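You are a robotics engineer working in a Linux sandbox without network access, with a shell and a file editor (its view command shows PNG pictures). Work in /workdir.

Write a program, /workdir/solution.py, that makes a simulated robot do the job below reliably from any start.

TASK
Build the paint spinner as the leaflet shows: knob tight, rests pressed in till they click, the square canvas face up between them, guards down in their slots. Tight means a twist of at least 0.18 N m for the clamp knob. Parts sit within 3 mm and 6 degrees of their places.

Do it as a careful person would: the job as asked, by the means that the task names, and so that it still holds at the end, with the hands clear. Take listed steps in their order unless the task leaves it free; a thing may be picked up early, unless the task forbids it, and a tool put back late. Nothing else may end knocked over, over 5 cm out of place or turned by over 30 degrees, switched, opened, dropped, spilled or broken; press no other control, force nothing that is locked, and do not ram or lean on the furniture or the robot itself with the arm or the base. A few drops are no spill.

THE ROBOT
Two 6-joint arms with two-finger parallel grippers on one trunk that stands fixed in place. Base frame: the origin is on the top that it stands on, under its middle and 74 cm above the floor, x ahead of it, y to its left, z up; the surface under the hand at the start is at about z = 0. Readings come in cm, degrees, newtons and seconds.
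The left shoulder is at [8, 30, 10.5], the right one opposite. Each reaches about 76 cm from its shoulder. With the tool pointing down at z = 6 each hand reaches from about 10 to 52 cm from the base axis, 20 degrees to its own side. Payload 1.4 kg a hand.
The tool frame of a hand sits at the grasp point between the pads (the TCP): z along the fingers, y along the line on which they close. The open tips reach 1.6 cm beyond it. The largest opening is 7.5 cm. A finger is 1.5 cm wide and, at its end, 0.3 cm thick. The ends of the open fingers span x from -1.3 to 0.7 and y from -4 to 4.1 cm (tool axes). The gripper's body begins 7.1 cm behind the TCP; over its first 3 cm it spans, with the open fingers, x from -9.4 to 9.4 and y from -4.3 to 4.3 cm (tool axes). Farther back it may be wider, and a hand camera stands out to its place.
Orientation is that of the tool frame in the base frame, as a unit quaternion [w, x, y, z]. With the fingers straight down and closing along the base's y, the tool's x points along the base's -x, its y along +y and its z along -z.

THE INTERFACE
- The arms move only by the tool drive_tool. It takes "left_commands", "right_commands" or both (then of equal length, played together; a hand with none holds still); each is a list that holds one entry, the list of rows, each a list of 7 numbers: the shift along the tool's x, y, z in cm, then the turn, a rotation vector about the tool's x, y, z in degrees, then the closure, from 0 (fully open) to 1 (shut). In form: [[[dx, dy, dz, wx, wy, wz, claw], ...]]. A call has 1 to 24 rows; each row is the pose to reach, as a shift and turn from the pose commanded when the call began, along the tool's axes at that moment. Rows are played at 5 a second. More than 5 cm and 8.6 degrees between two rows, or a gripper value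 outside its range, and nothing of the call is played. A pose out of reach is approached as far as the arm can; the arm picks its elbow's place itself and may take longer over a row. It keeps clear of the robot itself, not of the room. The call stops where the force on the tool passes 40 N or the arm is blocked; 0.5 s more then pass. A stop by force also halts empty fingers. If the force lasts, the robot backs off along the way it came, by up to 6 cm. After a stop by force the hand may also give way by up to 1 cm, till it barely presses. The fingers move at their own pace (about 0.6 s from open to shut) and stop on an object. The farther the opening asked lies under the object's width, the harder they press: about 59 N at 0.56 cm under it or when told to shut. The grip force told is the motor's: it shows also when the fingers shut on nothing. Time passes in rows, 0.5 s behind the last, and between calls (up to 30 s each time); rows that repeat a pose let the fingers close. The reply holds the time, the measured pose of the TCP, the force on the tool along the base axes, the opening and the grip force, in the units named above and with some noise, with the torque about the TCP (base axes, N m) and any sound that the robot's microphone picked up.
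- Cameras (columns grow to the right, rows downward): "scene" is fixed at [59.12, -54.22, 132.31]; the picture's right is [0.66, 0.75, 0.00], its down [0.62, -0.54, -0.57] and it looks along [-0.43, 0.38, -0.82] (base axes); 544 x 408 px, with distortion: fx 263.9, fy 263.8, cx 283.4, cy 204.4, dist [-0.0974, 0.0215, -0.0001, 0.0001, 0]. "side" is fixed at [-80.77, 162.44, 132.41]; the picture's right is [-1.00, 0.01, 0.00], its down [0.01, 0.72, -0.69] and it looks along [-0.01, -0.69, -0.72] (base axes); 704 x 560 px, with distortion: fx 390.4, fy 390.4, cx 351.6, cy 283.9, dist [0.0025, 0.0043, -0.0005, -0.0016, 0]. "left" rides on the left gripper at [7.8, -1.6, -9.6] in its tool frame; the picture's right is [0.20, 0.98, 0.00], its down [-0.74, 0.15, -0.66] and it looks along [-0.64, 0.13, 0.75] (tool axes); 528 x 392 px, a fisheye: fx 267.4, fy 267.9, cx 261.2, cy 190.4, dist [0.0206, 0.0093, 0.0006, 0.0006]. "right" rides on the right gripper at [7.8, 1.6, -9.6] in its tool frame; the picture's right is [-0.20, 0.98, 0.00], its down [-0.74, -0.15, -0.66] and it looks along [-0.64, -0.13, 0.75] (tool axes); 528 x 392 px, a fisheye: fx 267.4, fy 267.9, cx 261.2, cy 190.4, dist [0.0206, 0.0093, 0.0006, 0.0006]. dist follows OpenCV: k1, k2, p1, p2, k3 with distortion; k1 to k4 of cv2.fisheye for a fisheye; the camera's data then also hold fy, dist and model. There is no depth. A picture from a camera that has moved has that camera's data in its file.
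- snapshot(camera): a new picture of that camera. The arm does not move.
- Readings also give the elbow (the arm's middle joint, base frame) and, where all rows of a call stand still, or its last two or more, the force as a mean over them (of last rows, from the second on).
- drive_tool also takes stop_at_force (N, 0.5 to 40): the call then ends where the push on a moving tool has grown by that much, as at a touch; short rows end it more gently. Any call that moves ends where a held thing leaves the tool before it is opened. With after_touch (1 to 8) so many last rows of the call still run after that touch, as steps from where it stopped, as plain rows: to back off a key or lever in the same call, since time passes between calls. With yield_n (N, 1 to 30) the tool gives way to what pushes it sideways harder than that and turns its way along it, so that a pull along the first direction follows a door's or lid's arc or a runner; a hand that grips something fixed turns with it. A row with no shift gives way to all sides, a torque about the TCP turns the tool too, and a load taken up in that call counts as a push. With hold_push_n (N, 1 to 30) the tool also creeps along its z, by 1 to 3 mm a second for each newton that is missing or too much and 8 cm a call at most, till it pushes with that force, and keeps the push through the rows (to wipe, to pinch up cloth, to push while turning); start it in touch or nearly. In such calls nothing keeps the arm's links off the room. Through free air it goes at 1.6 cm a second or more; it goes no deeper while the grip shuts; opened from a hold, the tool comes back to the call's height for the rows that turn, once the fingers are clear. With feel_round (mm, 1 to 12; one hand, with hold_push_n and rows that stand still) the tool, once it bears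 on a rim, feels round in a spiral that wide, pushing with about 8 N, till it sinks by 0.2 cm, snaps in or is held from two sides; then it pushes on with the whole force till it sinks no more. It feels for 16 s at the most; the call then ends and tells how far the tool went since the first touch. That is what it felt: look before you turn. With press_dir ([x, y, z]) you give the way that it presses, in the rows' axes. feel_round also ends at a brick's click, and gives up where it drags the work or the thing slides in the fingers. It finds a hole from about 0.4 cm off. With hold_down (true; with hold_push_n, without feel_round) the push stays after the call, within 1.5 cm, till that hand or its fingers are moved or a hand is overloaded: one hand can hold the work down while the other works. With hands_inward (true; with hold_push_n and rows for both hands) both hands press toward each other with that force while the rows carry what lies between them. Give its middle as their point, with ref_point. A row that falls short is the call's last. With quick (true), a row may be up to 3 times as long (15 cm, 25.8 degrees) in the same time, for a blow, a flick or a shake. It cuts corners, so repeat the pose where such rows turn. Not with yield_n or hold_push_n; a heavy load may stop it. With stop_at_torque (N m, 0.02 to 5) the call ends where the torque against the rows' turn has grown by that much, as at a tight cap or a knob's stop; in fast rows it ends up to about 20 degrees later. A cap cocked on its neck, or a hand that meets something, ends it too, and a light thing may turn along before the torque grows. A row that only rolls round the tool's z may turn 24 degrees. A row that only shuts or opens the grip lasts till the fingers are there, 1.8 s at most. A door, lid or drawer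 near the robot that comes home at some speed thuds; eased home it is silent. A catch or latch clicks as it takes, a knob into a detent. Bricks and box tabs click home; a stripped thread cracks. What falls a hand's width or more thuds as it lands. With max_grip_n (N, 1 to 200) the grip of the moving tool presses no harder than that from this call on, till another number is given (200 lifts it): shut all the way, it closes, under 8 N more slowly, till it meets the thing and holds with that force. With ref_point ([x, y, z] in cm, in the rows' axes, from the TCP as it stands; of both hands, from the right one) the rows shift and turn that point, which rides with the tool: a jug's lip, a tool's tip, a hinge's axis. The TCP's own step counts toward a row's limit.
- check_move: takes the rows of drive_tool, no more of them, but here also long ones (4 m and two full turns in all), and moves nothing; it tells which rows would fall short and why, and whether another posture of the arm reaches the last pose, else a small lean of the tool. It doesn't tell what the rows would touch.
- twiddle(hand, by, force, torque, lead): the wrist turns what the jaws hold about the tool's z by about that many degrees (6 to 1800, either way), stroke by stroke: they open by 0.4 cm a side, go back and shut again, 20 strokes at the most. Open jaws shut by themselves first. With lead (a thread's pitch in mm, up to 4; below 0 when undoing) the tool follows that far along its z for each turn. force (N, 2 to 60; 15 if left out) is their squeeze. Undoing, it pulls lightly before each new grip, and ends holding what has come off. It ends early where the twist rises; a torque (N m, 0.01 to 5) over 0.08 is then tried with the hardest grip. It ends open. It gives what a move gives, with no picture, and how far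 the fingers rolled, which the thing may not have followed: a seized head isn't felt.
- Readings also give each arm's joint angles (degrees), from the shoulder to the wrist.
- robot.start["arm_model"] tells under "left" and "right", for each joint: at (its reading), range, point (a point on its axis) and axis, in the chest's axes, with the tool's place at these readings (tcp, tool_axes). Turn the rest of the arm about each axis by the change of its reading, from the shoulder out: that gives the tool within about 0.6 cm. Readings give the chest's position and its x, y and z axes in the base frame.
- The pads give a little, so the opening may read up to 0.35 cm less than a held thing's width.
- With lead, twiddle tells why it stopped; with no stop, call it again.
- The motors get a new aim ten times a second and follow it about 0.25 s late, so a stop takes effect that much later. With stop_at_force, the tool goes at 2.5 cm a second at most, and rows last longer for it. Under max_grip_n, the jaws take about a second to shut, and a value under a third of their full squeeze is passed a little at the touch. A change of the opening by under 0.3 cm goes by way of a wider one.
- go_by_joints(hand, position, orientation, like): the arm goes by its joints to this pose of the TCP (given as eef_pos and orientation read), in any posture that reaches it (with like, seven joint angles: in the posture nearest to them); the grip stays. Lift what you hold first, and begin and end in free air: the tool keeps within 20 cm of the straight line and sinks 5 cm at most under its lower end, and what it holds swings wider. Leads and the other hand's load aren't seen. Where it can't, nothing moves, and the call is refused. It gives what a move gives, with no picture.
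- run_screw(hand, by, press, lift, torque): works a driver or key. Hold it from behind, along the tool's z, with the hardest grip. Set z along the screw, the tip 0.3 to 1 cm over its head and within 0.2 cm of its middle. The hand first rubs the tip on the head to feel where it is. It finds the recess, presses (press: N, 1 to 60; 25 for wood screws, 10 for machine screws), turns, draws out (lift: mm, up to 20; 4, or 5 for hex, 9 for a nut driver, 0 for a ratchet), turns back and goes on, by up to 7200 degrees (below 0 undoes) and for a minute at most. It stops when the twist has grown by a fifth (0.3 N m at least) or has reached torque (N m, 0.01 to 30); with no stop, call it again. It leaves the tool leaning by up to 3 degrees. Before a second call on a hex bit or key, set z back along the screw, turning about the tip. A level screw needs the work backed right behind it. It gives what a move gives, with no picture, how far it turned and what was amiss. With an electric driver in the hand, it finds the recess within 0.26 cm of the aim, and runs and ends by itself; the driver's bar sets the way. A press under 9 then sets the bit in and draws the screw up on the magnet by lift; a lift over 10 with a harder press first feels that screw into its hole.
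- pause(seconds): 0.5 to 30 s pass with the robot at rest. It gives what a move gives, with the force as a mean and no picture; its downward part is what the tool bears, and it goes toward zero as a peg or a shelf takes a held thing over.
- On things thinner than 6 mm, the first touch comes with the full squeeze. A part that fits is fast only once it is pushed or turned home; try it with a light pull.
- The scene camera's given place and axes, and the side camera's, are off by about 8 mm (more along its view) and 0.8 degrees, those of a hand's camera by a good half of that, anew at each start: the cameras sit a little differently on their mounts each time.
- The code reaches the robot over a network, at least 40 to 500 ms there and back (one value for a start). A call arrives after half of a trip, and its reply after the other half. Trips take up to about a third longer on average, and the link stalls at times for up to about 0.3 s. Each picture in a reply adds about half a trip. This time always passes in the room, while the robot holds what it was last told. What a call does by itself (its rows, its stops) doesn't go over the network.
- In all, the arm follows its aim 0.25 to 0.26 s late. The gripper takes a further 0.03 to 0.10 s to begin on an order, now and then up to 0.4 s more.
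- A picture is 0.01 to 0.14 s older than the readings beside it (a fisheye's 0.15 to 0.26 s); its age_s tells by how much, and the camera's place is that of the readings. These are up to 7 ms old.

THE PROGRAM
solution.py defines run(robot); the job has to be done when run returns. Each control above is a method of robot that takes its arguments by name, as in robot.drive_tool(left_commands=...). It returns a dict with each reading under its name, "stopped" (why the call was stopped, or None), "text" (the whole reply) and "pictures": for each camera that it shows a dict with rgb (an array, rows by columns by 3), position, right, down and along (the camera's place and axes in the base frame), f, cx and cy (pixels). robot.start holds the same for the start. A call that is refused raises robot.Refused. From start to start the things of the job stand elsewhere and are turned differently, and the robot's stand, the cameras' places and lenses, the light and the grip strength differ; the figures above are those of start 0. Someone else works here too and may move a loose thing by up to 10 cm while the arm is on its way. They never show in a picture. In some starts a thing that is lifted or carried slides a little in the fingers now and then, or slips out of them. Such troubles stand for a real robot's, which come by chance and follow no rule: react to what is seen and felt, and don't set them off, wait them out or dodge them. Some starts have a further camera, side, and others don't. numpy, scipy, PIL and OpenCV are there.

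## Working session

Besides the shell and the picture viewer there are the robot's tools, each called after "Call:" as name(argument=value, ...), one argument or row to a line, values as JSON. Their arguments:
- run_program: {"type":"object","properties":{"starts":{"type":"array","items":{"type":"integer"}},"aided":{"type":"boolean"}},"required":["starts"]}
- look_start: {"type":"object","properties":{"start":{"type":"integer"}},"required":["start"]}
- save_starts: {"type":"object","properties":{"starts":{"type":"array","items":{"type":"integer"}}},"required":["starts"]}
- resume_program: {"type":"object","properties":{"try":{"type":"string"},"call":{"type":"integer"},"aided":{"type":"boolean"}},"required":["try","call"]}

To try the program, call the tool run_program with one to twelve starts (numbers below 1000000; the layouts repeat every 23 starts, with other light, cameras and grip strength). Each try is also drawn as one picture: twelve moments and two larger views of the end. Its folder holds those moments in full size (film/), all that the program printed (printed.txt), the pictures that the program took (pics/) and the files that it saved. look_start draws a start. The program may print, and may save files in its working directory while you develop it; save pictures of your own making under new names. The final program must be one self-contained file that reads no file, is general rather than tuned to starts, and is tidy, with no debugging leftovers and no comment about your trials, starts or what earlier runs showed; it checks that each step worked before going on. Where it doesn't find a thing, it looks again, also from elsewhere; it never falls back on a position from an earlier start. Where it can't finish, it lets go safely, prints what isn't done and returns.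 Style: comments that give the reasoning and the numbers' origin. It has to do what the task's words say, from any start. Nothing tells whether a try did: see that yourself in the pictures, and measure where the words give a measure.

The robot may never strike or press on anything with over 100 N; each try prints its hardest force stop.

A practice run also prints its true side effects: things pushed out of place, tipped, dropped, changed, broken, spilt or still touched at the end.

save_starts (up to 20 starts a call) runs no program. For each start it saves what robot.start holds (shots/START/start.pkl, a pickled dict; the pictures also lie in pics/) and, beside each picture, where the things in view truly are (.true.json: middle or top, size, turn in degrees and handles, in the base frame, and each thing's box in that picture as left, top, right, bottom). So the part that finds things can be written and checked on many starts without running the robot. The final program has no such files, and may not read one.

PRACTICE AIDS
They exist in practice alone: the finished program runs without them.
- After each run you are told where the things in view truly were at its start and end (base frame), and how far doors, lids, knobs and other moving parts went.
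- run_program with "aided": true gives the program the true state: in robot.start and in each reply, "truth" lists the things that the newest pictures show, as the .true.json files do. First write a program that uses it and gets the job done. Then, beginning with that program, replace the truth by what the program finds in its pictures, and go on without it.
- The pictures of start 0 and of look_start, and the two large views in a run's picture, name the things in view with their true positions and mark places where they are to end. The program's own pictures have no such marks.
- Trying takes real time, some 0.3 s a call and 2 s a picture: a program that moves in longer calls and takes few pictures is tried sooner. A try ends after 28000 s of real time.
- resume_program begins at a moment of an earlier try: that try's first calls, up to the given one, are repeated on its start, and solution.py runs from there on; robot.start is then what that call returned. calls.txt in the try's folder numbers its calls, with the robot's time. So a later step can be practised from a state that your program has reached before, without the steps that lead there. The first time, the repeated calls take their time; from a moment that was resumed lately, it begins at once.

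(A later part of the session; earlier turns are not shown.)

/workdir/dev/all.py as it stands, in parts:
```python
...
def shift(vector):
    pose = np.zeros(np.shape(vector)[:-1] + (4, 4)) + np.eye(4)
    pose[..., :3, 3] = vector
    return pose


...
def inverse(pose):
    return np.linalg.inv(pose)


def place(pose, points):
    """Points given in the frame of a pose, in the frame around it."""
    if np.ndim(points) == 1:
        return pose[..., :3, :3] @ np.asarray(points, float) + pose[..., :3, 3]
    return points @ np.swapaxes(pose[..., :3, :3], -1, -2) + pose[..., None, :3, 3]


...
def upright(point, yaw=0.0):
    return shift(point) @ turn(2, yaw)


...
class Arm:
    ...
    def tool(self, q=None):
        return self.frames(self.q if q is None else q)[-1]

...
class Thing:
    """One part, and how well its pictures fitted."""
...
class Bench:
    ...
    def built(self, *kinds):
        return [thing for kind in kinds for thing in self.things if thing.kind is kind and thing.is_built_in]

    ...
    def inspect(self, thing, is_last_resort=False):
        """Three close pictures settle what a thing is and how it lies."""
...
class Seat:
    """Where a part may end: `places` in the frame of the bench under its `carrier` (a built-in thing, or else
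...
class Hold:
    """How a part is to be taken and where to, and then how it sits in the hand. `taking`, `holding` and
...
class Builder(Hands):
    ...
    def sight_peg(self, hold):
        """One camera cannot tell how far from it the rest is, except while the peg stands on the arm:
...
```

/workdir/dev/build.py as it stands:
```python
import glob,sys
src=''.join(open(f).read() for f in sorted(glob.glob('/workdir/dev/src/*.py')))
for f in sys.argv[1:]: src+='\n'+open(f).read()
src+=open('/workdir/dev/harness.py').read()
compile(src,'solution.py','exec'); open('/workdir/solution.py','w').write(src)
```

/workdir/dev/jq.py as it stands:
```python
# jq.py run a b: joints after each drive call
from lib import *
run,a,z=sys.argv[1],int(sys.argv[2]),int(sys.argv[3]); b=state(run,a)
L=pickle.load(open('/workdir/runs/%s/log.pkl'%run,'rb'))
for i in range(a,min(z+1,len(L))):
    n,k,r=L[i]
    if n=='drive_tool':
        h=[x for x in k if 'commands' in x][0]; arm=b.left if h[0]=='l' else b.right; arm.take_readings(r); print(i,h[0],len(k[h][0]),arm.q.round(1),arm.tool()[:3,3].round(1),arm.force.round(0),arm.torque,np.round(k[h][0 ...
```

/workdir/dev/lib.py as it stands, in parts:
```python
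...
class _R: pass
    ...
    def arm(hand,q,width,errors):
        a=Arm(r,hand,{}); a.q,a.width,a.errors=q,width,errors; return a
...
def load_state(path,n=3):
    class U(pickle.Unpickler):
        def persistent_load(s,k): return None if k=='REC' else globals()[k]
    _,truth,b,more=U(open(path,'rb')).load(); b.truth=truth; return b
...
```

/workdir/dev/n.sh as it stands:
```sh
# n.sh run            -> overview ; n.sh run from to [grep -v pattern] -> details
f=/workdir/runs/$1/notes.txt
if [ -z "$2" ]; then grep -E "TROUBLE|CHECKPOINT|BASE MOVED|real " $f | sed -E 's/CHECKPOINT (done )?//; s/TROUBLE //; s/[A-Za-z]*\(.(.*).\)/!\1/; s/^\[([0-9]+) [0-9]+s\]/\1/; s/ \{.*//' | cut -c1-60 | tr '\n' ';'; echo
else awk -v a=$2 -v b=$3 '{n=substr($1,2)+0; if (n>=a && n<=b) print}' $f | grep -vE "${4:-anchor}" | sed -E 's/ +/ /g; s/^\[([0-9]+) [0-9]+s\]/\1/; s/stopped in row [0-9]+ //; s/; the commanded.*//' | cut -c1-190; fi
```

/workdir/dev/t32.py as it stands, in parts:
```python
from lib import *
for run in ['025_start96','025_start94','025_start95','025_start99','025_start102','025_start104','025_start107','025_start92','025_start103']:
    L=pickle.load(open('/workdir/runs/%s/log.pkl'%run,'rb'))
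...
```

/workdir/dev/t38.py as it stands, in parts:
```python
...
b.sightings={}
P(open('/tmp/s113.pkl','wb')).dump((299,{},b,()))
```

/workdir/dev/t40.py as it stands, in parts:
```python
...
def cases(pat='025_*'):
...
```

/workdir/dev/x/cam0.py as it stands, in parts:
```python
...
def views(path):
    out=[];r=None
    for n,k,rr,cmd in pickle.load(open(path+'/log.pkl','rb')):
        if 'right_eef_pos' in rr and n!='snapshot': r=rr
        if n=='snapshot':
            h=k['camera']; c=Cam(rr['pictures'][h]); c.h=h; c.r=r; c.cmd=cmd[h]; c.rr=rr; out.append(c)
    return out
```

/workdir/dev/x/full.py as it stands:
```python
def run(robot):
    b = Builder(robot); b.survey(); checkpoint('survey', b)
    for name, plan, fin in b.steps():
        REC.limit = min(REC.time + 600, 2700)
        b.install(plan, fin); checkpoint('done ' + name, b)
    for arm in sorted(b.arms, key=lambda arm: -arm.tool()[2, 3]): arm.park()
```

```bash
cd /workdir/dev && cat > t42.py <<'EOF'
from t40 import *
for run,n,v,s,c,rt,A in cases('025_start107'):
    v.arm.look=lambda v=v: v
    P,k,_=A[0]; car=s.built(k)[0]; s.put(car,P); o=[a for a in A if a[1] is not k][0]; s.put(s.built(o[1])[0],o[0])
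    h=Hold(v.arm,Thing(REST,None,1),None,(2.8,)+(inverse(shift(c-.95*UP))@v.arm.tool(),)*3,4,None,Seat(s,car,np.eye(4),1),None,0)
    s.sight_peg(h); print('true',place(inverse(P),c-1.85*UP))
    if n>460: break
b=load_state('/tmp/s113.pkl'); V=b.views[-3:]; b.look_closely=lambda *a: V
t=[t for t in b.things if t.kind is BLACK_ARM][0]; b.put(t,upright([24,4,0],70)); T=time.time(); b.inspect(t); print(time.time()-T)
b.look_closely=lambda *a: []; b.inspect(t)
EOF
python3 t42.py | grep -v held; cd .. && python3 dev/build.py dev/x/full.py && cp -r dev/src dev/src_028
```

```text
peg 0.7587996738741464 [7.14 3.74 1.2 ] [ 1.57  3.32 -2.59] 
true [6.77 0.08 3.9 ]
peg 0.7163418218492267 [7.04 1.04 1.2 ] [ 0.47  1.08 -0.75] 
true [6.9  0.02 2.  ]
peg 0.8328896384266654 [9.1  2.36 1.2 ] [ 2.91 -1.33 -2.8 ] 
true [ 7.2  -0.04  4.  ]
peg 0.5625566072103563 [7.38 0.54 1.2 ] [ 0.67 -0.26 -0.62] 
true [7.01 0.   1.8 ]
peg 0.5547820271432703 [5.74 3.67 1.2 ] [ 2.67  2.77 -2.62] 
true [ 7.07 -0.01  3.9 ]
inspect black arm 130 0.7075364366466947 [22.73  7.5   0.62] 0.19958227414429217
1.621098518371582
inspect black arm 130 0.0 [22.73  7.5   0.6 ] 0.0
```

Call:
run_program(
  starts=[116,117,118,120,123,126,128,129,131,132,135,137],
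  aided=true,
)

```text
start 116: the program ran to its end; ended at 1766 s after 813 calls; force stops 0; side effects: none; picture: runs/028_start116/film.png
truly, at the start (base frame, cm): spinner base middle [34.5, -14.0, 3.8], turned -90.0 degrees; ball bearing middle [31.1, -38.3, 1.6], turned -1.0 degrees; ball bearing middle [21.5, -56.0, 0.4], turned 160.0 degrees; brass spacer middle [20.5, -22.7, 0.8], turned -91.0 degrees; spinner hub middle [29.7, -54.7, 3.1], turned -28.0 degrees; black spinner arm middle [11.3, -13.6, 0.6], turned 86.0 degrees; orange spinner arm middle [17.1, -18.8, 0.6], turned -90.0 degrees; square canvas middle [41.2, -37.2, 4.2], turned -89.0 degrees; splash guard middle [28.5, 15.9, 7.5], turned -10.0 degrees; splash guard middle [27.8, 12.0, 7.5], turned -10.0 degrees; splash guard middle [27.1, 8.1, 7.5], turned -10.0 degrees; splash guard middle [26.4, 4.1, 7.5], turned -10.0 degrees; clamp knob middle [31.4, -44.0, 2.2], turned 91.0 degrees; canvas rest middle [19.2, -38.3, 2.2], turned 91.0 degrees; canvas rest middle [25.0, -38.3, 2.2], turned 91.0 degrees; canvas rest middle [19.2, -44.1, 2.2], turned 91.0 degrees
truly, at the end (base frame, cm): spinner base middle [34.5, -14.1, 3.8], turned -90.0 degrees; spinner hub middle [34.6, -14.1, 6.0], turned 122.0 degrees; black spinner arm middle [34.6, -14.0, 7.1], turned 136.0 degrees; orange spinner arm middle [34.6, -14.0, 7.1], turned 48.0 degrees; square canvas middle [34.5, -14.1, 10.2], turned -42.0 degrees; splash guard middle [22.9, -14.1, 7.8], turned -90.0 degrees; splash guard middle [34.4, -2.3, 7.8], turned 0.0 degrees; splash guard middle [46.2, -14.1, 7.8], turned -90.0 degrees; splash guard middle [34.6, -25.8, 7.8], turned 0.0 degrees; clamp knob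 middle [34.6, -14.1, 8.6], turned -107.0 degrees; canvas rest middle [39.2, -8.9, 8.7], turned -43.0 degrees; canvas rest middle [29.9, -19.2, 8.7], turned -59.0 degrees; canvas rest middle [29.5, -9.2, 8.7], turned -148.0 degrees; canvas rest middle [39.6, -18.8, 8.7], turned 33.0 degrees; short frame rail middle [24.8, 37.5, 0.6], turned 0.0 degrees; short frame rail middle [24.8, 32.1, 0.6], turned 0.0 degrees

start 117: the program ran to its end; ended at 1826 s after 829 calls; force stops 0; side effects: none; picture: runs/028_start117/film.png
truly, at the start (base frame, cm): spinner base middle [35.8, -28.0, 3.8], turned -88.0 degrees; ball bearing middle [9.4, -42.3, 0.4], turned -39.0 degrees; ball bearing middle [13.2, -34.1, 0.4], turned 171.0 degrees; spinner hub middle [45.9, -63.3, 3.1], turned -1.0 degrees; black spinner arm middle [17.3, -21.6, 0.6], turned 80.0 degrees; orange spinner arm middle [6.6, -59.6, 0.6], turned -68.0 degrees; square canvas middle [46.8, -53.5, 4.2], turned -90.0 degrees; splash guard middle [37.9, 4.4, 7.5], turned -17.0 degrees; splash guard middle [36.7, 0.5, 7.5], turned -17.0 degrees; splash guard middle [35.5, -3.3, 7.5], turned -17.0 degrees; splash guard middle [34.3, -7.1, 7.5], turned -17.0 degrees; clamp knob middle [39.1, -60.5, 1.7], turned 128.0 degrees; canvas rest middle [23.1, -54.0, 2.2], turned 90.0 degrees; canvas rest middle [28.9, -54.0, 2.2], turned 90.0 degrees; canvas rest middle [23.1, -59.8, 2.2], turned 90.0 degrees; canvas rest middle [28.9, -59.8, 2.2], turned 90.0 degrees
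truly, at the end (base frame, cm): spinner base middle [35.8, -28.1, 3.8], turned -88.0 degrees; spinner hub middle [35.9, -28.1, 6.0], turned 177.0 degrees; black spinner arm middle [35.9, -28.0, 7.1], turned 39.0 degrees; orange spinner arm middle [35.9, -28.0, 7.1], turned 131.0 degrees; square canvas middle [35.9, -28.1, 10.2], turned -49.0 degrees; splash guard middle [24.2, -28.6, 7.8], turned -88.0 degrees; splash guard middle [35.4, -16.4, 7.8], turned 2.0 degrees; splash guard middle [47.5, -27.6, 7.8], turned -88.0 degrees; splash guard middle [36.2, -39.7, 7.8], turned 2.0 degrees; clamp knob middle [35.9, -28.1, 8.6], turned 157.0 degrees; canvas rest middle [41.2, -23.6, 8.7], turned -109.0 degrees; canvas rest middle [30.5, -32.4, 8.6], turned 59.0 degrees; canvas rest middle [40.5, -33.2, 8.6], turned 136.0 degrees; long frame rail middle [22.8, 42.5, 0.6], turned -90.0 degrees; spinner parts board middle [29.4, -53.9, 0.6], turned -89.0 degrees; frame backboard middle [37.5, 42.5, 1.9], turned -90.0 degrees

start 118: the program ran to its end; ended at 1691 s after 821 calls; force stops 0; side effects: none; picture: runs/028_start118/film.png
truly, at the start (base frame, cm): spinner base middle [37.9, -5.6, 3.8], turned -90.0 degrees; ball bearing middle [17.3, 3.3, 1.2], turned -94.0 degrees; ball bearing middle [30.7, -42.1, 0.4], turned 88.0 degrees; brass spacer middle [12.3, 1.3, 0.7], turned 29.0 degrees; black spinner arm middle [15.6, 4.6, 0.6], turned 91.0 degrees; orange spinner arm middle [23.3, 19.5, 0.6], turned -86.0 degrees; square canvas middle [46.8, -33.0, 4.2], turned -87.0 degrees; splash guard middle [45.2, 25.8, 7.5], turned -24.0 degrees; splash guard middle [43.6, 22.1, 7.5], turned -24.0 degrees; splash guard middle [42.0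, 18.4, 7.5], turned -24.0 degrees; splash guard middle [40.4, 14.8, 7.5], turned -24.0 degrees; clamp knob middle [35.0, -36.3, 2.2], turned -24.0 degrees; canvas rest middle [24.1, -30.4, 2.2], turned 92.0 degrees; canvas rest middle [29.9, -30.2, 2.2], turned 92.0 degrees; canvas rest middle [24.3, -36.2, 2.2], turned 92.0 degrees; canvas rest middle [30.1, -36.0, 2.2], turned 92.0 degrees
truly, at the end (base frame, cm): spinner base middle [37.9, -5.6, 3.8], turned -90.0 degrees; spinner hub middle [37.9, -5.5, 6.0], turned -20.0 degrees; black spinner arm middle [38.0, -5.5, 7.1], turned 49.0 degrees; orange spinner arm middle [38.0, -5.5, 7.1], turned -42.0 degrees; square canvas middle [37.9, -5.4, 10.2], turned -41.0 degrees; splash guard middle [37.8, -17.3, 7.8], turned 0.0 degrees; splash guard middle [49.6, -5.5, 7.8], turned -90.0 degrees; splash guard middle [37.9, 6.1, 7.8], turned 0.0 degrees; splash guard middle [26.3, -5.6, 7.8], turned -90.0 degrees; clamp knob middle [37.9, -5.5, 8.6], turned 39.0 degrees; canvas rest middle [32.8, -0.9, 8.6], turned 165.0 degrees; canvas rest middle [43.2, -10.2, 8.7], turned -12.0 degrees; canvas rest middle [33.4, -10.7, 8.7], turned -88.0 degrees; short frame rail middle [29.8, 42.1, 0.6], turned 0.0 degrees; spinner parts board middle [30.5, -29.8, 0.6], turned -87.0 degrees; short frame rail middle [29.8, 47.5, 0.6], turned 0.0 degrees

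start 120: the program ran to its end; ended at 1657 s after 757 calls; force stops 0; side effects: none; picture: runs/028_start120/film.png
truly, at the start (base frame, cm): spinner base middle [38.4, 0.1, 3.8], turned -90.0 degrees; ball bearing middle [39.2, -38.2, 0.4], turned 53.0 degrees; ball bearing middle [31.5, -19.5, 1.6], turned 34.0 degrees; brass spacer middle [18.8, 9.6, 0.7], turned 170.0 degrees; spinner hub middle [14.9, -14.1, 3.1], turned -91.0 degrees; black spinner arm middle [14.0, 24.8, 0.6], turned -86.0 degrees; orange spinner arm middle [14.1, -3.5, 0.6], turned 32.0 degrees; square canvas middle [44.4, -21.5, 4.2], turned -85.0 degrees; splash guard middle [44.0, 32.8, 7.5], turned -1.0 degrees; splash guard middle [44.0, 28.8, 7.5], turned -1.0 degrees; splash guard middle [43.9, 24.8, 7.5], turned -1.0 degrees; splash guard middle [43.8, 20.8, 7.5], turned -1.0 degrees; clamp knob middle [37.5, -31.6, 2.2], turned -76.0 degrees; canvas rest middle [23.1, -24.0, 2.2], turned 90.0 degrees; canvas rest middle [28.9, -24.0, 2.2], turned 90.0 degrees; canvas rest middle [23.1, -29.8, 2.2], turned 90.0 degrees
truly, at the end (base frame, cm): spinner base middle [38.4, 0.1, 3.8], turned -90.0 degrees; spinner hub middle [38.3, 0.1, 6.0], turned -54.0 degrees; black spinner arm middle [38.3, 0.2, 7.1], turned -46.0 degrees; orange spinner arm middle [38.3, 0.2, 7.1], turned 42.0 degrees; square canvas middle [38.3, 0.2, 10.2], turned -48.0 degrees; splash guard middle [42.7, 32.9, 7.5], turned -2.0 degrees; splash guard middle [38.6, 11.9, 7.8], turned 0.0 degrees; splash guard middle [26.7, 0.1, 7.8], turned -91.0 degrees; splash guard middle [44.0, 20.9, 7.5], turned -2.0 degrees; clamp knob middle [38.3, 0.1, 8.6], turned 20.0 degrees;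 canvas rest middle [33.5, 5.2, 8.6], turned 153.0 degrees; canvas rest middle [43.4, 4.9, 8.7], turned 110.0 degrees; canvas rest middle [33.2, -4.4, 8.7], turned -14.0 degrees; canvas rest middle [43.1, -4.8, 8.7], turned 109.0 degrees; guard stand middle [43.9, 26.9, 2.0], turned -92.0 degrees; spinner parts board middle [29.7, -23.5, 0.6], turned -89.0 degrees
TypeError: '<' not supported between instances of 'Hold' and 'Hold'

start 123: the program ran to its end; ended at 1843 s after 875 calls; force stops 0; side effects: spin guard is still touched; picture: runs/028_start123/film.png
truly, at the start (base frame, cm): spinner base middle [40.1, -9.7, 3.8], turned -92.0 degrees; brass spacer middle [32.7, -44.4, 0.7], turned 52.0 degrees; spinner hub middle [36.0, -27.8, 4.3], turned 26.0 degrees; black spinner arm middle [13.1, 1.1, 0.6], turned -92.0 degrees; orange spinner arm middle [20.9, -13.0, 0.6], turned -89.0 degrees; square canvas middle [46.9, -35.8, 4.2], turned -92.0 degrees; splash guard middle [38.9, 24.5, 7.5], turned 20.0 degrees; splash guard middle [40.3, 20.7, 7.5], turned 20.0 degrees; splash guard middle [41.7, 17.0, 7.5], turned 20.0 degrees; splash guard middle [43.1, 13.2, 7.5], turned 20.0 degrees; clamp knob middle [35.3, -39.8, 2.2], turned 90.0 degrees; canvas rest middle [23.1, -34.0, 2.2], turned 90.0 degrees; canvas rest middle [28.9, -34.0, 2.2], turned 90.0 degrees; canvas rest middle [23.1, -39.8, 2.2], turned 90.0 degrees; canvas rest middle [28.9, -39.8, 2.2], turned 90.0 degrees; long divider middle [34.3, 31.5, 0.5], turned 0.0 degrees
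truly, at the end (base frame, cm): spinner base middle [38.6, -13.4, 3.8], turned -78.0 degrees; spinner hub middle [38.7, -13.3, 6.0], turned 133.0 degrees; black spinner arm middle [38.7, -13.3, 7.1], turned -25.0 degrees; orange spinner arm middle [38.7, -13.3, 7.1], turned -117.0 degrees; square canvas middle [38.5, -13.3, 10.2], turned -26.0 degrees; splash guard middle [38.0, 27.6, 3.2], turned 17.0 degrees; splash guard middle [28.6, -9.4, 14.3], turned -92.0 degrees; splash guard middle [41.7, 17.0, 7.5], turned 20.0 degrees; splash guard middle [43.1, 13.2, 7.5], turned 20.0 degrees; clamp knob middle [38.7, -13.3, 8.6], turned -160.0 degrees; canvas rest middle [35.6, -19.5, 8.7], turned -58.0 degrees; canvas rest middle [32.4, -10.3, 8.6], turned -164.0 degrees; canvas rest middle [41.8, -7.1, 8.7], turned -118.0 degrees; canvas rest middle [45.0, -16.2, 8.7], turned 34.0 degrees; paint spinner leaflet middle [64.7, -15.0, 13.3], turned -90.0 degrees; canvas block middle [46.9, -35.8, 2.4], turned 88.0 degrees
TimeoutError: dev time limit

start 126: the program ran to its end; ended at 2704 s after 1109 calls; force stops 0; side effects: none; picture: runs/028_start126/film.png
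truly, at the start (base frame, cm): spinner base middle [38.5, -27.7, 3.8], turned -91.0 degrees; ball bearing middle [18.5, -21.8, 0.4], turned -26.0 degrees; ball bearing middle [11.5, -42.0, 0.4], turned 18.0 degrees; brass spacer middle [12.4, -54.8, 0.7], turned -157.0 degrees; spinner hub middle [34.4, -69.1, 3.1], turned 38.0 degrees; black spinner arm middle [22.2, -12.5, 0.6], turned -90.0 degrees; orange spinner arm middle [15.9, -23.1, 0.6], turned 108.0 degrees; square canvas middle [46.8, -53.5, 4.2], turned -90.0 degrees; splash guard middle [40.9, 3.9, 7.5], turned 12.0 degrees; splash guard middle [41.8, 0.0, 7.5], turned 12.0 degrees; splash guard middle [42.6, -3.9, 7.5], turned 12.0 degrees; splash guard middle [43.5, -7.8, 7.5], turned 12.0 degrees; clamp knob middle [37.0, -58.7, 2.2], turned 97.0 degrees; canvas rest middle [24.2, -54.5, 2.2], turned 97.0 degrees; canvas rest middle [30.0, -53.7, 2.2], turned 97.0 degrees; canvas rest middle [24.9, -60.2, 2.2], turned 97.0 degrees
truly, at the end (base frame, cm): spinner base middle [39.6, -28.1, 3.8], turned -86.0 degrees; spinner hub middle [39.6, -28.1, 6.0], turned -31.0 degrees; black spinner arm middle [39.6, -28.0, 7.1], turned 34.0 degrees; orange spinner arm middle [39.6, -28.0, 7.1], turned -54.0 degrees; square canvas middle [39.6, -28.1, 10.2], turned -55.0 degrees; splash guard middle [40.3, 0.8, 6.9], turned 16.0 degrees; splash guard middle [27.9, -28.9, 7.8], turned -86.0 degrees; splash guard middle [40.4, -39.7, 7.8], turned 4.0 degrees; splash guard middle [42.1, -13.2, 5.6], turned 17.0 degrees; canvas rest middle [43.7, -33.7, 8.7], turned 44.0 degrees; canvas rest middle [33.9, -32.0, 8.7], turned -65.0 degrees; canvas rest middle [35.5, -22.4, 8.7], turned -31.0 degrees;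 short divider middle [45.8, 18.8, 0.5], turned -90.0 degrees; short divider middle [41.5, 18.8, 0.5], turned -90.0 degrees; short divider middle [51.1, 18.0, 0.5], turned -90.0 degrees; corner cap middle [55.1, 10.9, 0.7], turned 90.0 degrees
TimeoutError: dev time limit

start 128: the program ran to its end; ended at 569 s after 242 calls; force stops 0; side effects: none; picture: runs/028_start128/film.png
truly, at the start (base frame, cm): spinner base middle [39.5, -19.0, 3.8], turned -90.0 degrees; ball bearing middle [18.7, -18.8, 1.6], turned 62.0 degrees; brass spacer middle [32.9, -36.6, 0.8], turned -73.0 degrees; spinner hub middle [24.4, -42.6, 4.3], turned 98.0 degrees; black spinner arm middle [13.0, -11.4, 0.6], turned 179.0 degrees; orange spinner arm middle [18.9, -24.4, 0.6], turned -95.0 degrees; square canvas middle [45.2, -44.7, 4.2], turned -71.0 degrees; splash guard middle [28.8, 11.4, 7.5], turned -8.0 degrees; splash guard middle [28.3, 7.4, 7.5], turned -8.0 degrees; splash guard middle [27.8, 3.5, 7.5], turned -8.0 degrees; splash guard middle [27.3, -0.5, 7.5], turned -8.0 degrees; clamp knob middle [33.4, -53.0, 2.2], turned 171.0 degrees; canvas rest middle [19.9, -49.1, 2.2], turned 106.0 degrees; canvas rest middle [25.5, -47.4, 2.2], turned 106.0 degrees; canvas rest middle [21.6, -54.6, 2.2], turned 106.0 degrees; canvas rest middle [27.2, -53.0, 2.2], turned 106.0 degrees
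truly, at the end (base frame, cm): spinner base middle [39.5, -19.0, 3.8], turned -90.0 degrees; ball bearing middle [39.5, -19.0, 2.9], turned 61.0 degrees; ball bearing middle [17.8, -32.6, 0.4], turned -116.0 degrees; brass spacer middle [39.5, -19.0, 4.0], turned -96.0 degrees; spinner hub middle [24.4, -42.6, 4.3], turned 98.0 degrees; black spinner arm middle [13.0, -11.4, 0.6], turned 179.0 degrees; orange spinner arm middle [19.9, -24.5, 0.6], turned -85.0 degrees; square canvas middle [45.2, -44.7, 4.2], turned -71.0 degrees; splash guard middle [28.8, 11.4, 7.5], turned -8.0 degrees; splash guard middle [28.3, 7.4, 7.5], turned -8.0 degrees; splash guard middle [27.8, 3.5, 7.5], turned -8.0 degrees; splash guard middle [27.3, -0.5, 7.5], turned -8.0 degrees; clamp knob middle [33.4, -53.0, 2.2], turned 171.0 degrees; canvas rest middle [19.9, -49.1, 2.2], turned 106.0 degrees; canvas rest middle [25.5, -47.4, 2.2], turned 106.0 degrees; canvas rest middle [21.6, -54.6, 2.2], turned 106.0 degrees
<run_path>.Trouble: no hand can take the bearing

start 129: the program ran to its end; ended at 2031 s after 792 calls; force stops 0; side effects: none; picture: runs/028_start129/film.png
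truly, at the start (base frame, cm): spinner base middle [38.7, -27.9, 3.8], turned -91.0 degrees; ball bearing middle [35.8, -48.9, 1.6], turned 118.0 degrees; ball bearing middle [9.6, -48.6, 0.4], turned 86.0 degrees; brass spacer middle [15.1, -45.7, 0.7], turned -150.0 degrees; spinner hub middle [47.6, -63.7, 3.1], turned 0.0 degrees; black spinner arm middle [20.5, -20.3, 0.6], turned 90.0 degrees; orange spinner arm middle [9.7, -12.6, 0.6], turned 119.0 degrees; square canvas middle [46.1, -52.1, 4.2], turned -90.0 degrees; splash guard middle [41.5, 2.3, 7.5], turned -6.0 degrees; splash guard middle [41.1, -1.7, 7.5], turned -6.0 degrees; splash guard middle [40.6, -5.7, 7.5], turned -6.0 degrees; splash guard middle [40.2, -9.6, 7.5], turned -6.0 degrees; clamp knob middle [33.5, -63.2, 2.2], turned 90.0 degrees; canvas rest middle [21.3, -57.5, 2.2], turned 90.0 degrees; canvas rest middle [27.1, -57.5, 2.2], turned 90.0 degrees; canvas rest middle [21.3, -63.3, 2.2], turned 90.0 degrees
truly, at the end (base frame, cm): spinner base middle [38.7, -28.0, 3.8], turned -91.0 degrees; ball bearing middle [38.7, -28.0, 2.9], turned 115.0 degrees; ball bearing middle [38.7, -28.0, 5.1], turned 49.0 degrees; spinner hub middle [38.7, -28.0, 6.0], turned 135.0 degrees; black spinner arm middle [38.8, -28.0, 7.1], turned 41.0 degrees; orange spinner arm middle [38.8, -28.0, 7.1], turned 133.0 degrees; square canvas middle [38.2, -27.6, 10.5], turned -48.0 degrees; splash guard middle [41.5, 2.3, 7.5], turned -6.0 degrees; splash guard middle [41.1, -1.7, 7.5], turned -6.0 degrees; splash guard middle [40.6, -5.7, 7.5], turned -6.0 degrees; splash guard middle [40.2, -9.6, 7.5], turned -6.0 degrees; clamp knob middle [38.7, -28.0, 8.6], turned -139.0 degrees; canvas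 rest middle [33.5, -32.5, 8.7], turned 147.0 degrees; canvas rest middle [44.0, -23.4, 8.7], turned 142.0 degrees; canvas rest middle [43.5, -33.1, 8.7], turned -149.0 degrees; canvas rest middle [34.1, -22.8, 8.6], turned -153.0 degrees
TimeoutError: dev time limit

start 131: the program ran to its end; ended at 1935 s after 875 calls; force stops 0; side effects: none; picture: runs/028_start131/film.png
truly, at the start (base frame, cm): spinner base middle [39.5, -29.0, 3.8], turned -90.0 degrees; ball bearing middle [32.0, -72.9, 0.4], turned 87.0 degrees; ball bearing middle [15.7, -47.2, 0.4], turned -125.0 degrees; brass spacer middle [40.9, -44.1, 0.7], turned -82.0 degrees; spinner hub middle [12.7, -39.8, 3.1], turned 168.0 degrees; black spinner arm middle [20.6, -7.1, 0.6], turned 70.0 degrees; orange spinner arm middle [20.3, -34.2, 0.6], turned -76.0 degrees; square canvas middle [46.2, -55.4, 4.2], turned -88.0 degrees; splash guard middle [37.3, 4.6, 7.5], turned 3.0 degrees; splash guard middle [37.5, 0.6, 7.5], turned 3.0 degrees; splash guard middle [37.7, -3.4, 7.5], turned 3.0 degrees; splash guard middle [37.9, -7.4, 7.5], turned 3.0 degrees; clamp knob middle [35.3, -59.8, 2.2], turned 90.0 degrees; canvas rest middle [23.1, -54.0, 2.2], turned 90.0 degrees; canvas rest middle [28.9, -54.0, 2.2], turned 90.0 degrees; canvas rest middle [23.1, -59.8, 2.2], turned 90.0 degrees
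truly, at the end (base frame, cm): spinner base middle [37.2, -27.6, 3.8], turned -85.0 degrees; spinner hub middle [37.2, -27.8, 6.1], turned 146.0 degrees; black spinner arm middle [37.3, -28.0, 7.2], turned 84.0 degrees; orange spinner arm middle [37.3, -28.0, 7.2], turned -8.0 degrees; square canvas middle [33.9, -37.6, 7.0], turned 100.0 degrees; splash guard middle [37.3, 4.6, 7.5], turned 3.0 degrees; splash guard middle [37.5, 0.6, 7.5], turned 3.0 degrees; splash guard middle [37.7, -3.4, 7.5], turned 3.0 degrees; splash guard middle [37.9, -7.4, 7.5], turned 3.0 degrees; clamp knob middle [37.2, -28.2, 8.7], turned 159.0 degrees; canvas rest middle [30.5, -27.3, 9.0], turned 100.0 degrees; canvas rest middle [44.2, -29.2, 8.5], turned -83.0 degrees; canvas rest middle [38.0, -21.4, 9.6], turned -4.0 degrees; spinner parts board middle [29.4, -53.8, 0.6], turned -90.0 degrees; canvas block middle [46.2, -55.4, 2.4], turned 92.0 degrees; long frame rail middle [22.8, 42.5, 0.6], turned -90.0 degrees
TimeoutError: dev time limit

start 132: the program ran to its end; ended at 258 s after 107 calls; force stops 0; side effects: none; picture: runs/028_start132/film.png
truly, at the start (base frame, cm): spinner base middle [39.5, -9.0, 3.8], turned -90.0 degrees; ball bearing middle [42.4, -24.8, 0.4], turned 26.0 degrees; ball bearing middle [36.9, -33.5, 1.6], turned 113.0 degrees; brass spacer middle [15.0, -6.6, 0.7], turned 166.0 degrees; spinner hub middle [21.1, -9.4, 4.3], turned 110.0 degrees; black spinner arm middle [13.4, 8.8, 0.6], turned -179.0 degrees; orange spinner arm middle [21.4, -6.8, 0.6], turned -98.0 degrees; square canvas middle [46.8, -33.5, 4.2], turned -90.0 degrees; splash guard middle [44.7, 22.0, 7.5], turned 12.0 degrees; splash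 guard middle [45.5, 18.1, 7.5], turned 12.0 degrees; splash guard middle [46.3, 14.2, 7.5], turned 12.0 degrees; splash guard middle [47.1, 10.2, 7.5], turned 12.0 degrees; clamp knob middle [29.0, -44.8, 2.2], turned 67.0 degrees; canvas rest middle [20.1, -34.7, 2.2], turned 67.0 degrees; canvas rest middle [25.5, -37.0, 2.2], turned 67.0 degrees; canvas rest middle [17.8, -40.0, 2.2], turned 67.0 degrees
truly, at the end (base frame, cm): spinner base middle [39.5, -9.0, 3.8], turned -90.0 degrees; ball bearing middle [42.4, -24.8, 0.4], turned 26.0 degrees; ball bearing middle [36.9, -33.5, 1.6], turned 113.0 degrees; brass spacer middle [15.0, -6.6, 0.7], turned 166.0 degrees; spinner hub middle [21.1, -9.4, 4.3], turned 110.0 degrees; black spinner arm middle [13.4, 8.8, 0.6], turned -179.0 degrees; orange spinner arm middle [21.4, -6.8, 0.6], turned -98.0 degrees; square canvas middle [46.8, -33.5, 4.2], turned -90.0 degrees; splash guard middle [44.7, 22.0, 7.5], turned 12.0 degrees; splash guard middle [45.5, 18.1, 7.5], turned 12.0 degrees; splash guard middle [46.3, 14.2, 7.5], turned 12.0 degrees; splash guard middle [47.1, 10.2, 7.5], turned 12.0 degrees; clamp knob middle [29.0, -44.8, 2.2], turned 67.0 degrees; canvas rest middle [20.1, -34.7, 2.2], turned 67.0 degrees; canvas rest middle [25.5, -37.0, 2.2], turned 67.0 degrees; canvas rest middle [17.8, -40.0, 2.2], turned 67.0 degrees
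<run_path>.Trouble: no hand can take the bearing

start 135: the program ran to its end; ended at 2513 s after 1088 calls; force stops 0; side effects: none; picture: runs/028_start135/film.png
truly, at the start (base frame, cm): spinner base middle [39.0, -8.8, 3.8], turned -89.0 degrees; ball bearing middle [19.4, -46.8, 0.4], turned 70.0 degrees; ball bearing middle [20.3, 3.9, 1.6], turned -180.0 degrees; brass spacer middle [41.9, -25.6, 0.7], turned 137.0 degrees; spinner hub middle [22.0, -16.2, 4.3], turned 99.0 degrees; black spinner arm middle [17.7, 10.2, 0.6], turned -59.0 degrees; orange spinner arm middle [21.5, -13.4, 0.6], turned -83.0 degrees; square canvas middle [43.9, -37.2, 4.2], turned -94.0 degrees; splash guard middle [48.1, 22.8, 7.5], turned -8.0 degrees; splash guard middle [47.5, 18.8, 7.5], turned -8.0 degrees; splash guard middle [47.0, 14.8, 7.5], turned -8.0 degrees; splash guard middle [46.4, 10.9, 7.5], turned -8.0 degrees; clamp knob middle [31.5, -38.5, 2.2], turned 91.0 degrees; canvas rest middle [20.5, -32.8, 2.2], turned 86.0 degrees; canvas rest middle [26.3, -33.2, 2.2], turned 86.0 degrees; canvas rest middle [20.2, -38.6, 2.2], turned 86.0 degrees
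truly, at the end (base frame, cm): spinner base middle [39.0, -8.9, 3.8], turned -89.0 degrees; ball bearing middle [39.0, -8.8, 5.1], turned -10.0 degrees; ball bearing middle [39.0, -8.8, 2.9], turned 122.0 degrees; spinner hub middle [39.0, -8.8, 6.0], turned 151.0 degrees; black spinner arm middle [39.0, -8.7, 7.1], turned -128.0 degrees; orange spinner arm middle [39.0, -8.7, 7.1], turned -39.0 degrees; square canvas middle [39.0, -8.8, 10.2], turned -39.0 degrees; splash guard middle [50.8, -8.7, 7.8], turned -89.0 degrees; splash guard middle [38.8, 2.8, 7.8], turned 1.0 degrees; splash guard middle [27.3, -9.0, 7.8], turned -88.0 degrees; splash guard middle [39.2, -20.5, 7.8], turned 1.0 degrees; clamp knob middle [39.0, -8.8, 8.6], turned -175.0 degrees; canvas rest middle [33.7, -4.4, 8.7], turned -134.0 degrees; canvas rest middle [34.7, -14.2, 8.7], turned -71.0 degrees; canvas rest middle [44.4, -13.1, 8.7], turned 66.0 degrees; canvas rest middle [43.3, -3.2, 8.7], turned 122.0 degrees

start 137: the program ran to its end; ended at 2136 s after 967 calls; force stops 0; side effects: none; picture: runs/028_start137/film.png
truly, at the start (base frame, cm): spinner base middle [38.0, -8.7, 3.8], turned -90.0 degrees; ball bearing middle [27.0, -47.3, 0.4], turned 120.0 degrees; ball bearing middle [21.6, -6.3, 0.4], turned -18.0 degrees; spinner hub middle [16.0, -17.3, 3.1], turned 114.0 degrees; black spinner arm middle [20.9, 6.0, 0.6], turned -94.0 degrees; orange spinner arm middle [11.8, 4.8, 0.6], turned -107.0 degrees; square canvas middle [40.8, -32.1, 4.2], turned -79.0 degrees; splash guard middle [40.5, 22.4, 7.5], turned -25.0 degrees; splash guard middle [38.8, 18.5, 7.5], turned -25.0 degrees; splash guard middle [37.1, 15.2, 7.5], turned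 -25.0 degrees; splash guard middle [35.4, 11.6, 7.5], turned -25.0 degrees; clamp knob middle [39.3, -40.7, 1.0], turned 110.0 degrees; canvas rest middle [18.9, -34.3, 2.2], turned 97.0 degrees; canvas rest middle [24.7, -33.6, 2.2], turned 97.0 degrees; canvas rest middle [19.6, -40.1, 2.2], turned 97.0 degrees; canvas rest middle [25.4, -39.4, 2.2], turned 97.0 degrees
truly, at the end (base frame, cm): spinner base middle [37.6, -8.6, 3.8], turned -88.0 degrees; ball bearing middle [37.7, -8.6, 5.1], turned -46.0 degrees; ball bearing middle [37.7, -8.6, 2.9], turned 49.0 degrees; spinner hub middle [37.7, -8.5, 6.0], turned 18.0 degrees; black spinner arm middle [37.7, -8.6, 7.1], turned 153.0 degrees; orange spinner arm middle [37.7, -8.6, 7.1], turned -119.0 degrees; square canvas middle [37.6, -8.6, 10.2], turned -29.0 degrees; splash guard middle [40.7, 22.4, 6.9], turned -18.0 degrees; splash guard middle [37.2, 3.2, 7.8], turned 2.0 degrees; splash guard middle [26.0, -8.9, 7.8], turned -88.0 degrees; splash guard middle [51.7, -2.5, 5.4], turned -92.0 degrees; clamp knob middle [37.7, -8.5, 8.6], turned -139.0 degrees; canvas rest middle [31.5, -5.4, 8.7], turned -158.0 degrees; canvas rest middle [34.3, -14.7, 8.7], turned -79.0 degrees; canvas rest middle [43.8, -11.8, 8.7], turned 37.0 degrees; canvas rest middle [41.0, -2.5, 8.6], turned 116.0 degrees
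TimeoutError: dev time limit
```

```bash
cd /workdir/dev; for s in 116 117 118 120 123 126 128 129 131 132 135 137; do echo "== $s"; grep -E 'TROUBLE|BASE MOVED' ../runs/028_start$s/notes.txt | cut -c1-110 | sed 's/TROUBLE //' | head -14; done
```

```text
== 116
[140 357s] Lost('the spacer is no longer where it was') 
== 117
== 118
== 120
[177 362s] Lost('the hub is no longer where it was') 
[724 1521s] OutOfReach('there is no free way for the right arm') 
[746 1603s] OutOfReach('there is no free way for the right arm') 
== 123
[169 385s] Lost('the bearing is no longer where it was') 
[711 1502s] Trouble('the guard does not go into its slots') 
== 126
[718 1756s] BASE MOVED [ 1.   -0.37  0.18  0.2   0.22  3.4 ]
[745 1812s] Trouble('the guard does not go into its slots') 
[877 2122s] Lost('the guard is no longer where it was') 
[1008 2431s] Trouble('the guard does not go into its slots') 
[1030 2490s] Lost('the guard is no longer where it was') 
[1059 2562s] Trouble('no hand can bring a guard to a free slot') 
== 128
[204 478s] Lost('the bearing is no longer where it was') 
[242 568s] Trouble('no hand can take the bearing') 
[242 568s] Trouble('no hand can take the bearing') 
[242 568s] Trouble('no hand can take the bearing') 
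== 129
[718 1827s] Trouble('no canvas is to be seen') 
== 131
[657 1429s] Lost('stopped in row 6 (right hand): the held thing left the tool; the commanded pose is n
[772 1688s] Trouble('no canvas is to be seen') 
[863 1902s] Trouble('no canvas is to be seen') 
== 132
[107 258s] Trouble('no hand can take the bearing') 
[107 258s] Trouble('no hand can take the bearing') 
[107 258s] Trouble('no hand can take the bearing') 
== 135
[493 1228s] Trouble('the rest does not click') 
[888 2089s] OutOfReach("a straight move leaves the left arm's reach") 
[999 2316s] Trouble('the guard does not go into its slots') 
== 137
[759 1664s] OutOfReach("a straight move leaves the left arm's reach") 
[793 1757s] Lost('stopped in row 10 (left hand): the held thing left the tool; the commanded pose is n
[930 2041s] Trouble('the guard does not go into its slots') 
[961 2117s] Lost('the guard is no longer where it was') 
```

```bash
cd /workdir/dev && sh n.sh 028_start129 590 660 | grep -v anchor | cut -c1-190 | grep -A22 ' canvas \[' | head -26; echo; sh n.sh 028_start131 600 680 | grep -v anchor | cut -c1-190 | grep -A20 ' canvas \[' | head -20; grep -h -E 'held canvas|slide -0.15|confirm canvas' ../runs/028_start{116,117,118,135,137}/notes.txt | cut -c1-170
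```

```text
612 canvas [(inf, -40), (inf, -30), (inf, -20), (np.float64(6.651034321879668), -10), (np.float64(7.497588931298927), 0), (np.float64(6.530748081785375), 10), (np.float64(7.818927964543813),
617 cross 0.81 (0.13 0.00 6.46 t0.1 y30.5) | ora 0.1,-0.1 z6.5 y31 t0
617 lower 0.57 (0.13 0.06 6.46 t0.1 y122.1) | bla 0.1,-0.1 z6.5 y122 t0
619 cross gripped right F0,0,1 M0.02 w3.10 | ora 0.1,-0.1 z6.5 y31 t0
623 == canvas 104 right 6.05 [ 0.98 0. -0.21] [-5.39 3.4 0.96] 2.9 (0.04 0.03 9.80 t5.0 y-19.5)
626 sight canvas 0.61 [ 0.51 0.56 -0.07]
629 sight canvas 0.37 [ 0.19 -0.42 0.07]
631 sight canvas 0.51 [-0.07 -0.03 0.02]
633 gripped 1.75 [ 0.21 -0. 0.02 0. -2.21 -0. ]
640 held canvas 0.72 [-0.19 -0.13 0.02 0.22 -0.55 -1.28] (-0.40 -0.26 13.34 t3.7 y-20.0) | can -0.4,-0.2 z13.0 y-110 t4
640 cross 0.62 (-0.03 -0.00 6.45 t0.2 y70.3) | ora 0.0,0.0 z6.5 y70 t0
640 lower 0.57 (-0.08 -0.08 6.45 t0.0 y162.0) | bla 0.0,0.0 z6.5 y162 t0
645 held canvas 0.73 [ 0.11 -0.29 0.1 0.07 -0.38 -0.11] (-0.19 0.09 11.62 t5.0 y-20.1) | can -0.1,0.1 z11.0 y-110 t5
647 slide -0.15 (-0.11 -0.17 9.72 t5.3 y-20.1) F-1,0,1 M0.02 w1.75 | can 0.0,0.0 z9.2 y-110 t5
653 confirm canvas 104 0.21 (-0.78 0.25 9.04 t2.8 y-16.2) | can -0.2,0.2 z9.2 y-107 t1
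657 stopped: (right hand): the held thing left the tool
657 TROUBLE Lost('(right hand): the held thing left the tool
670 canvas 0.22 0.06 0.05 0.03
670 canvas 0.22* 0.06 0.05 0.03
678 inspect canvas 142 0.17 [ 33.21 -36.67 4.21] 0.02
[618 1380s] held canvas 0.84 [-0.22  0.63 -0.    0.01  0.01  0.27] (-1.10 0.55 13.15 t2.5 y47.9)  | can -1.1,0.6 z12.9 y-42 t2
[622 1385s] held canvas 0.79 [-0.1  -0.01  0.04 -0.07 -0.12 -0.03] (-0.10 0.09 11.40 t2.5 y48.6)  | can -0.1,0.1 z11.2 y-41 t2
[624 1390s] slide -0.15 (-0.03 0.04 9.46 t2.7 y47.8) F0,0,2 M0.03 w1.73  | can 0.0,0.0 z9.3 y-42 t2
[630 1398s] confirm canvas 107 0.85 (-0.08 -0.12 9.05 t0.9 y47.7)  | can 0.0,0.0 z9.3 y-42 t0
[649 1463s] held canvas 0.74 [-0.62  0.48  0.11  0.32 -0.15 -3.57] (-0.80 0.08 13.93 t4.4 y34.7)  | can -0.8,0.3 z13.6 y-55 t4
[655 1472s] held canvas 0.81 [ 0.04  0.05 -0.01 -0.1  -0.18  0.05] (0.04 0.20 11.40 t4.9 y39.9)  | can 0.0,0.4 z11.0 y-50 t4
[657 1477s] slide -0.15 (-0.00 0.03 9.65 t5.5 y38.8) F0,0,1 M0.05 w1.75  | can 0.0,0.3 z9.1 y-51 t5
[662 1482s] confirm canvas 107 0.72 (0.05 -0.08 9.15 t0.7 y38.4)  | can 0.0,0.2 z9.3 y-51 t0
[638 1368s] held canvas 0.83 [-0.56  0.17  0.05  0.15 -0.22 -0.8 ] (-0.76 -0.12 12.98 t2.7 y47.6)  | can -0.8,0.0 z12.6 y-42 t3
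[641 1370s] held canvas 0.84 [ 0.07 -0.21  0.05  0.04 -0.02  0.1 ] (0.08 -0.03 11.05 t2.7 y48.5)  | can 0.0,0.1 z10.9 y-41 t3
[644 1376s] slide -0.15 (0.11 0.05 9.42 t2.5 y48.5) F0,-1,1 M-0.03 w1.74  | can 0.0,0.2 z9.2 y-41 t2
[650 1383s] confirm canvas 107 0.8 (0.05 0.10 9.27 t0.6 y48.4)  | can 0.0,0.2 z9.3 y-42 t1
[734 1770s] held canvas 0.66 [-0.59  0.54 -0.04 -2.89  0.21 -1.44] (-1.23 -0.03 13.00 t5.0 y48.3)  | can -1.3,0.0 z12.8 y-42 t2
[740 1779s] held canvas 0.65 [-0.02  0.03  0.05  0.82 -0.25 -0.17] (-0.12 0.09 11.51 t1.9 y49.9)  | can -0.1,0.1 z11.2 y-40 t2
[742 1784s] slide -0.15 (0.00 0.12 9.29 t2.8 y49.5) F-1,0,2 M0.01 w1.76  | can 0.1,0.1 z9.2 y-40 t2
[748 1792s] confirm canvas 104 0.84 (-0.02 0.01 9.21 t0.1 y49.1)  | can 0.0,0.1 z9.3 y-40 t0
[608 1358s] held canvas 0.8 [-0.05  0.13  0.01  0.16  0.01 -0.11] (-0.25 0.02 12.68 t3.4 y58.9)  | can -0.3,-0.1 z12.3 y-31 t3
[611 1362s] held canvas 0.8 [-0.06  0.    0.01 -0.07  0.17 -0.24] (-0.20 0.00 11.40 t2.6 y59.1)  | can -0.2,0.0 z11.1 y-31 t2
[613 1367s] slide -0.15 (-0.03 0.04 9.50 t2.4 y58.8) F0,0,1 M0.06 w1.74  | can -0.1,0.0 z9.3 y-31 t2
[619 1374s] confirm canvas 107 0.81 (-0.06 0.04 9.36 t0.4 y59.3)  | can -0.1,-0.1 z9.3 y-31 t1
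```

```bash
cd /workdir/dev && sh n.sh 028_start129 520 660 | grep -E 'canvas' | cut -c1-170 | head -14; cat tr.py; python3 tr.py 028_start131 canvas 646 658; python3 jq.py 028_start131 646 658 | cut -c1-200
```

```text
578 inspect canvas 104 0.87 [ 45.28 -51.97 4.2 ] 0.11
578 canvas [(inf, -40), (np.float64(7.24367105887958), -30), (np.float64(6.632815075540869), -20), (np.float64(7.362878768366377), -10), (np.float64(6.377479867671789), 0
578 == canvas 104 right 6.38 [ 0.94 -0.25 -0.21] [-5.23 -3.34 0.96] 2.9 (0.06 -0.13 9.78 t5.0 y42.8)
581 sight canvas 0.74 [ 0.93 -0.79 -0.32]
586 sight canvas 0.59 [-0.12 0.01 -0.05]
591 sight canvas 0.57 [-0.08 -0.3 0. ]
593 sight canvas 0.59 [-0.05 -0.21 -0.05]
604 held canvas 0.44 [-0.62 -0.03 0.08 0.21 -0.76 1.42] (-0.96 -0.53 13.61 t4.4 y44.6) | can -2.0,0.4 z13.1 y-46 t4
609 held canvas 0.56 [-0.24 -0.05 0.01 0. 0.17 -1.65] (-0.16 -0.17 11.44 t5.2 y40.9) | can -1.0,1.0 z10.9 y-48 t4
616 confirm canvas 104 0.62 (-0.91 0.14 9.28 t6.6 y43.4) | can -0.7,0.8 z8.8 y-47 t8
622 confirm canvas 104 0.69 (-0.65 0.76 9.48 t6.2 y42.4) | can -0.5,0.4 z8.7 y-47 t8
627 confirm canvas 104 0.78 (-0.48 0.52 9.53 t7.8 y42.8) | can -0.5,0.4 z8.7 y-47 t8
640 canvas 0.14 0.00 0.00 0.00
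640 canvas 0.14 0.00 0.00 0.00
# tr.py run name [from to]: changes of a thing's true place
import pickle,sys,numpy as np
L=pickle.load(open('/workdir/runs/%s/log.pkl'%sys.argv[1],'rb')); a,b=map(int,sys.argv[3:5]) if len(sys.argv)>3 else (0,9999); old=[]
for i,(n,k,r) in enumerate(L):
    if not a<=i<=b: continue
    for t in r.get('truth') or []:
        if sys.argv[2] in t['name'] and not any(np.linalg.norm(np.subtract(t['centre'],c))<.35 and abs(t['tilt']-d)<5 for c,d in old[-6:]):
            old.append((t['centre'],t['tilt'])); print(i,t['centre'],t['yaw'],t['tilt'],'L',r.get('left_grip_width'),'R',r.get('right_grip_width'),r.get('right_eef_pos'))
646 [39.4, -28.9, 12.3] -110.0 6 L 0.49 R 1.75 [34.61, -24.15, 13.32]
646 [37.1, -35.6, 8.6] 177.0 0 L 0.49 R 1.75 [34.61, -24.15, 13.32]
646 [46.1, -31.2, 8.6] -108.0 0 L 0.49 R 1.75 [34.61, -24.15, 13.32]
646 [41.8, -22.5, 8.7] -5.0 0 L 0.49 R 1.75 [34.61, -24.15, 13.32]
647 [39.5, -29.0, 10.8] -110.0 5 L 0.49 R 1.75 [34.61, -24.27, 11.78]
649 [39.4, -29.1, 10.3] -110.0 2 L 0.49 R 2.36 [34.56, -24.25, 11.27]
651 [37.0, -27.4, 10.3] -102.0 1 L 0.49 R 3.04 [30.39, -22.63, 11.34]
651 [35.4, -34.3, 8.6] -177.0 0 L 0.49 R 3.04 [30.39, -22.63, 11.34]
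651 [43.9, -29.0, 8.6] -102.0 0 L 0.49 R 3.04 [30.39, -22.63, 11.34]
651 [38.7, -20.8, 8.7] 1.0 0 L 0.49 R 3.04 [30.39, -22.63, 11.34]
654 [39.1, -29.1, 20.2] -98.0 44 L 0.49 R 1.75 [32.74, -23.42, 20.74]
656 [37.4, -34.0, 11.6] 178.0 74 L 0.49 R 1.76 [36.54, -30.97, 19.86]
656 [31.4, -30.8, 8.8] 139.0 5 L 0.49 R 1.76 [36.54, -30.97, 19.86]
656 [41.1, -33.0, 9.1] -146.0 4 L 0.49 R 1.76 [36.54, -30.97, 19.86]
656 [43.1, -23.5, 8.6] -43.0 3 L 0.49 R 1.76 [36.54, -30.97, 19.86]
657 [33.9, -37.5, 7.0] 100.0 32 L 0.49 R 0.5 [38.95, -27.79, 22.77]
657 [30.6, -27.2, 9.0] 100.0 8 L 0.49 R 0.5 [38.95, -27.79, 22.77]
657 [36.5, -35.1, 7.8] 173.0 8 L 0.49 R 0.5 [38.95, -27.79, 22.77]
657 [44.2, -29.2, 8.5] -83.0 8 L 0.49 R 0.5 [38.95, -27.79, 22.77]
646 r 7 [ 46.3  -9.4 166.5 -56.8  61.4 -77.4] [ 34.4 -24.3  12.6] [0. 1. 0.] [-0.02  0.07 -0.03] [ 0.1  0.2  0.1 -0.1 -0.3  0.7]
647 r 9 [ 46.1  -3.2 168.  -64.5  61.5 -77.2] [ 34.5 -24.4  11. ] [-1.  0.  1.] [-0.05  0.03  0.02] [ 0.2  1.6 -0.   0.2  0.7 -0. ]
648 r 2 [ 46.2  -2.4 168.  -65.6  61.6 -77.2] [ 34.5 -24.3  10.9] [-1. -0.  1.] [-0.01  0.06  0.04] [ 0. -0.  0. -0.  0.  0.]
649 r 7 [ 46.5   1.2 168.6 -71.7  62.5 -77.2] [ 34.4 -24.3  10.5] [-1. -2.  4.] [0.26 0.32 0.19] [ 0.1  0.9  0.1 -0.   0.  -0. ]
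650 r 2 [ 46.3   1.2 168.6 -71.8  62.3 -77.2] [ 34.4 -24.3  10.5] [1. 0. 4.] [ 0.17  0.18 -0.11] [ 0.  0. -0. -0. -0. -0.]
651 r 10 [ 59.   -9.  169.7 -52.7  73.6 -68.1] [ 30.2 -22.8  10.9] [ 2.  0. -2.] [ 0.06  0.01 -0.03] [-0.2  0.  -4.5 -0.7  0.   0.1]
654 r 13 [ 51.6 -25.  140.3  24.   64.7 -77.6] [ 32.4 -23.8  20.4] [-0.  1. -2.] [ 0.08 -0.02 -0.04] [ -0.7  -9.8   1.7 -14.9   1.6 -37.9]
656 r 20 [  8.4 -16.9 109.4  49.1  22.2  12.1] [ 35.3 -31.3  19.1] [-6. -8.  3.] [-1.14  0.48  0.03] [  1.2  -0.9   6.1 -37.6   4.1 123.5]
657 r 20 [ -0.5 -15.1 102.9  50.2   0.9  39.1] [ 37.7 -27.9  21.8] [1. 0. 2.] [ 0.   -0.01  0.01] [ -8.6 -10.6   1.    5.6  32.3 120.7]
658 r 2 [ -0.5 -15.1 102.9  50.2   1.8  37.7] [ 37.7 -28.2  21.7] [ 1. -1.  0.] [ 0.06 -0.03  0.01] [ 0. -0. -0.  0. -0.  0.]
```

```bash
cd /workdir/dev && cat g.sh; sh g.sh 028_start123 600 712 | cut -c1-150 | sed -n '/== guard/,$p' | head -44
```

```text
# g.sh run a b : compact guard notes
awk -v a=$2 -v b=$3 '{n=substr($1,2)+0; if (n>=a && n<=b) print}' /workdir/runs/$1/notes.txt | grep -v anchor | uniq | sed -E 's/ +/ /g; s/^\[([0-9]+) [0-9]+s\]/\1/; s/ \| gua (-?[0-9.]+,-?[0-9.]+) z1\.[0-4] y-?[0-9]+ t[0-9]+//g; s/ M-?[0-9.]+ w[0-9.]+//' | sed -E '/ lag /s/\|.*//' | cut -c1-150
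```

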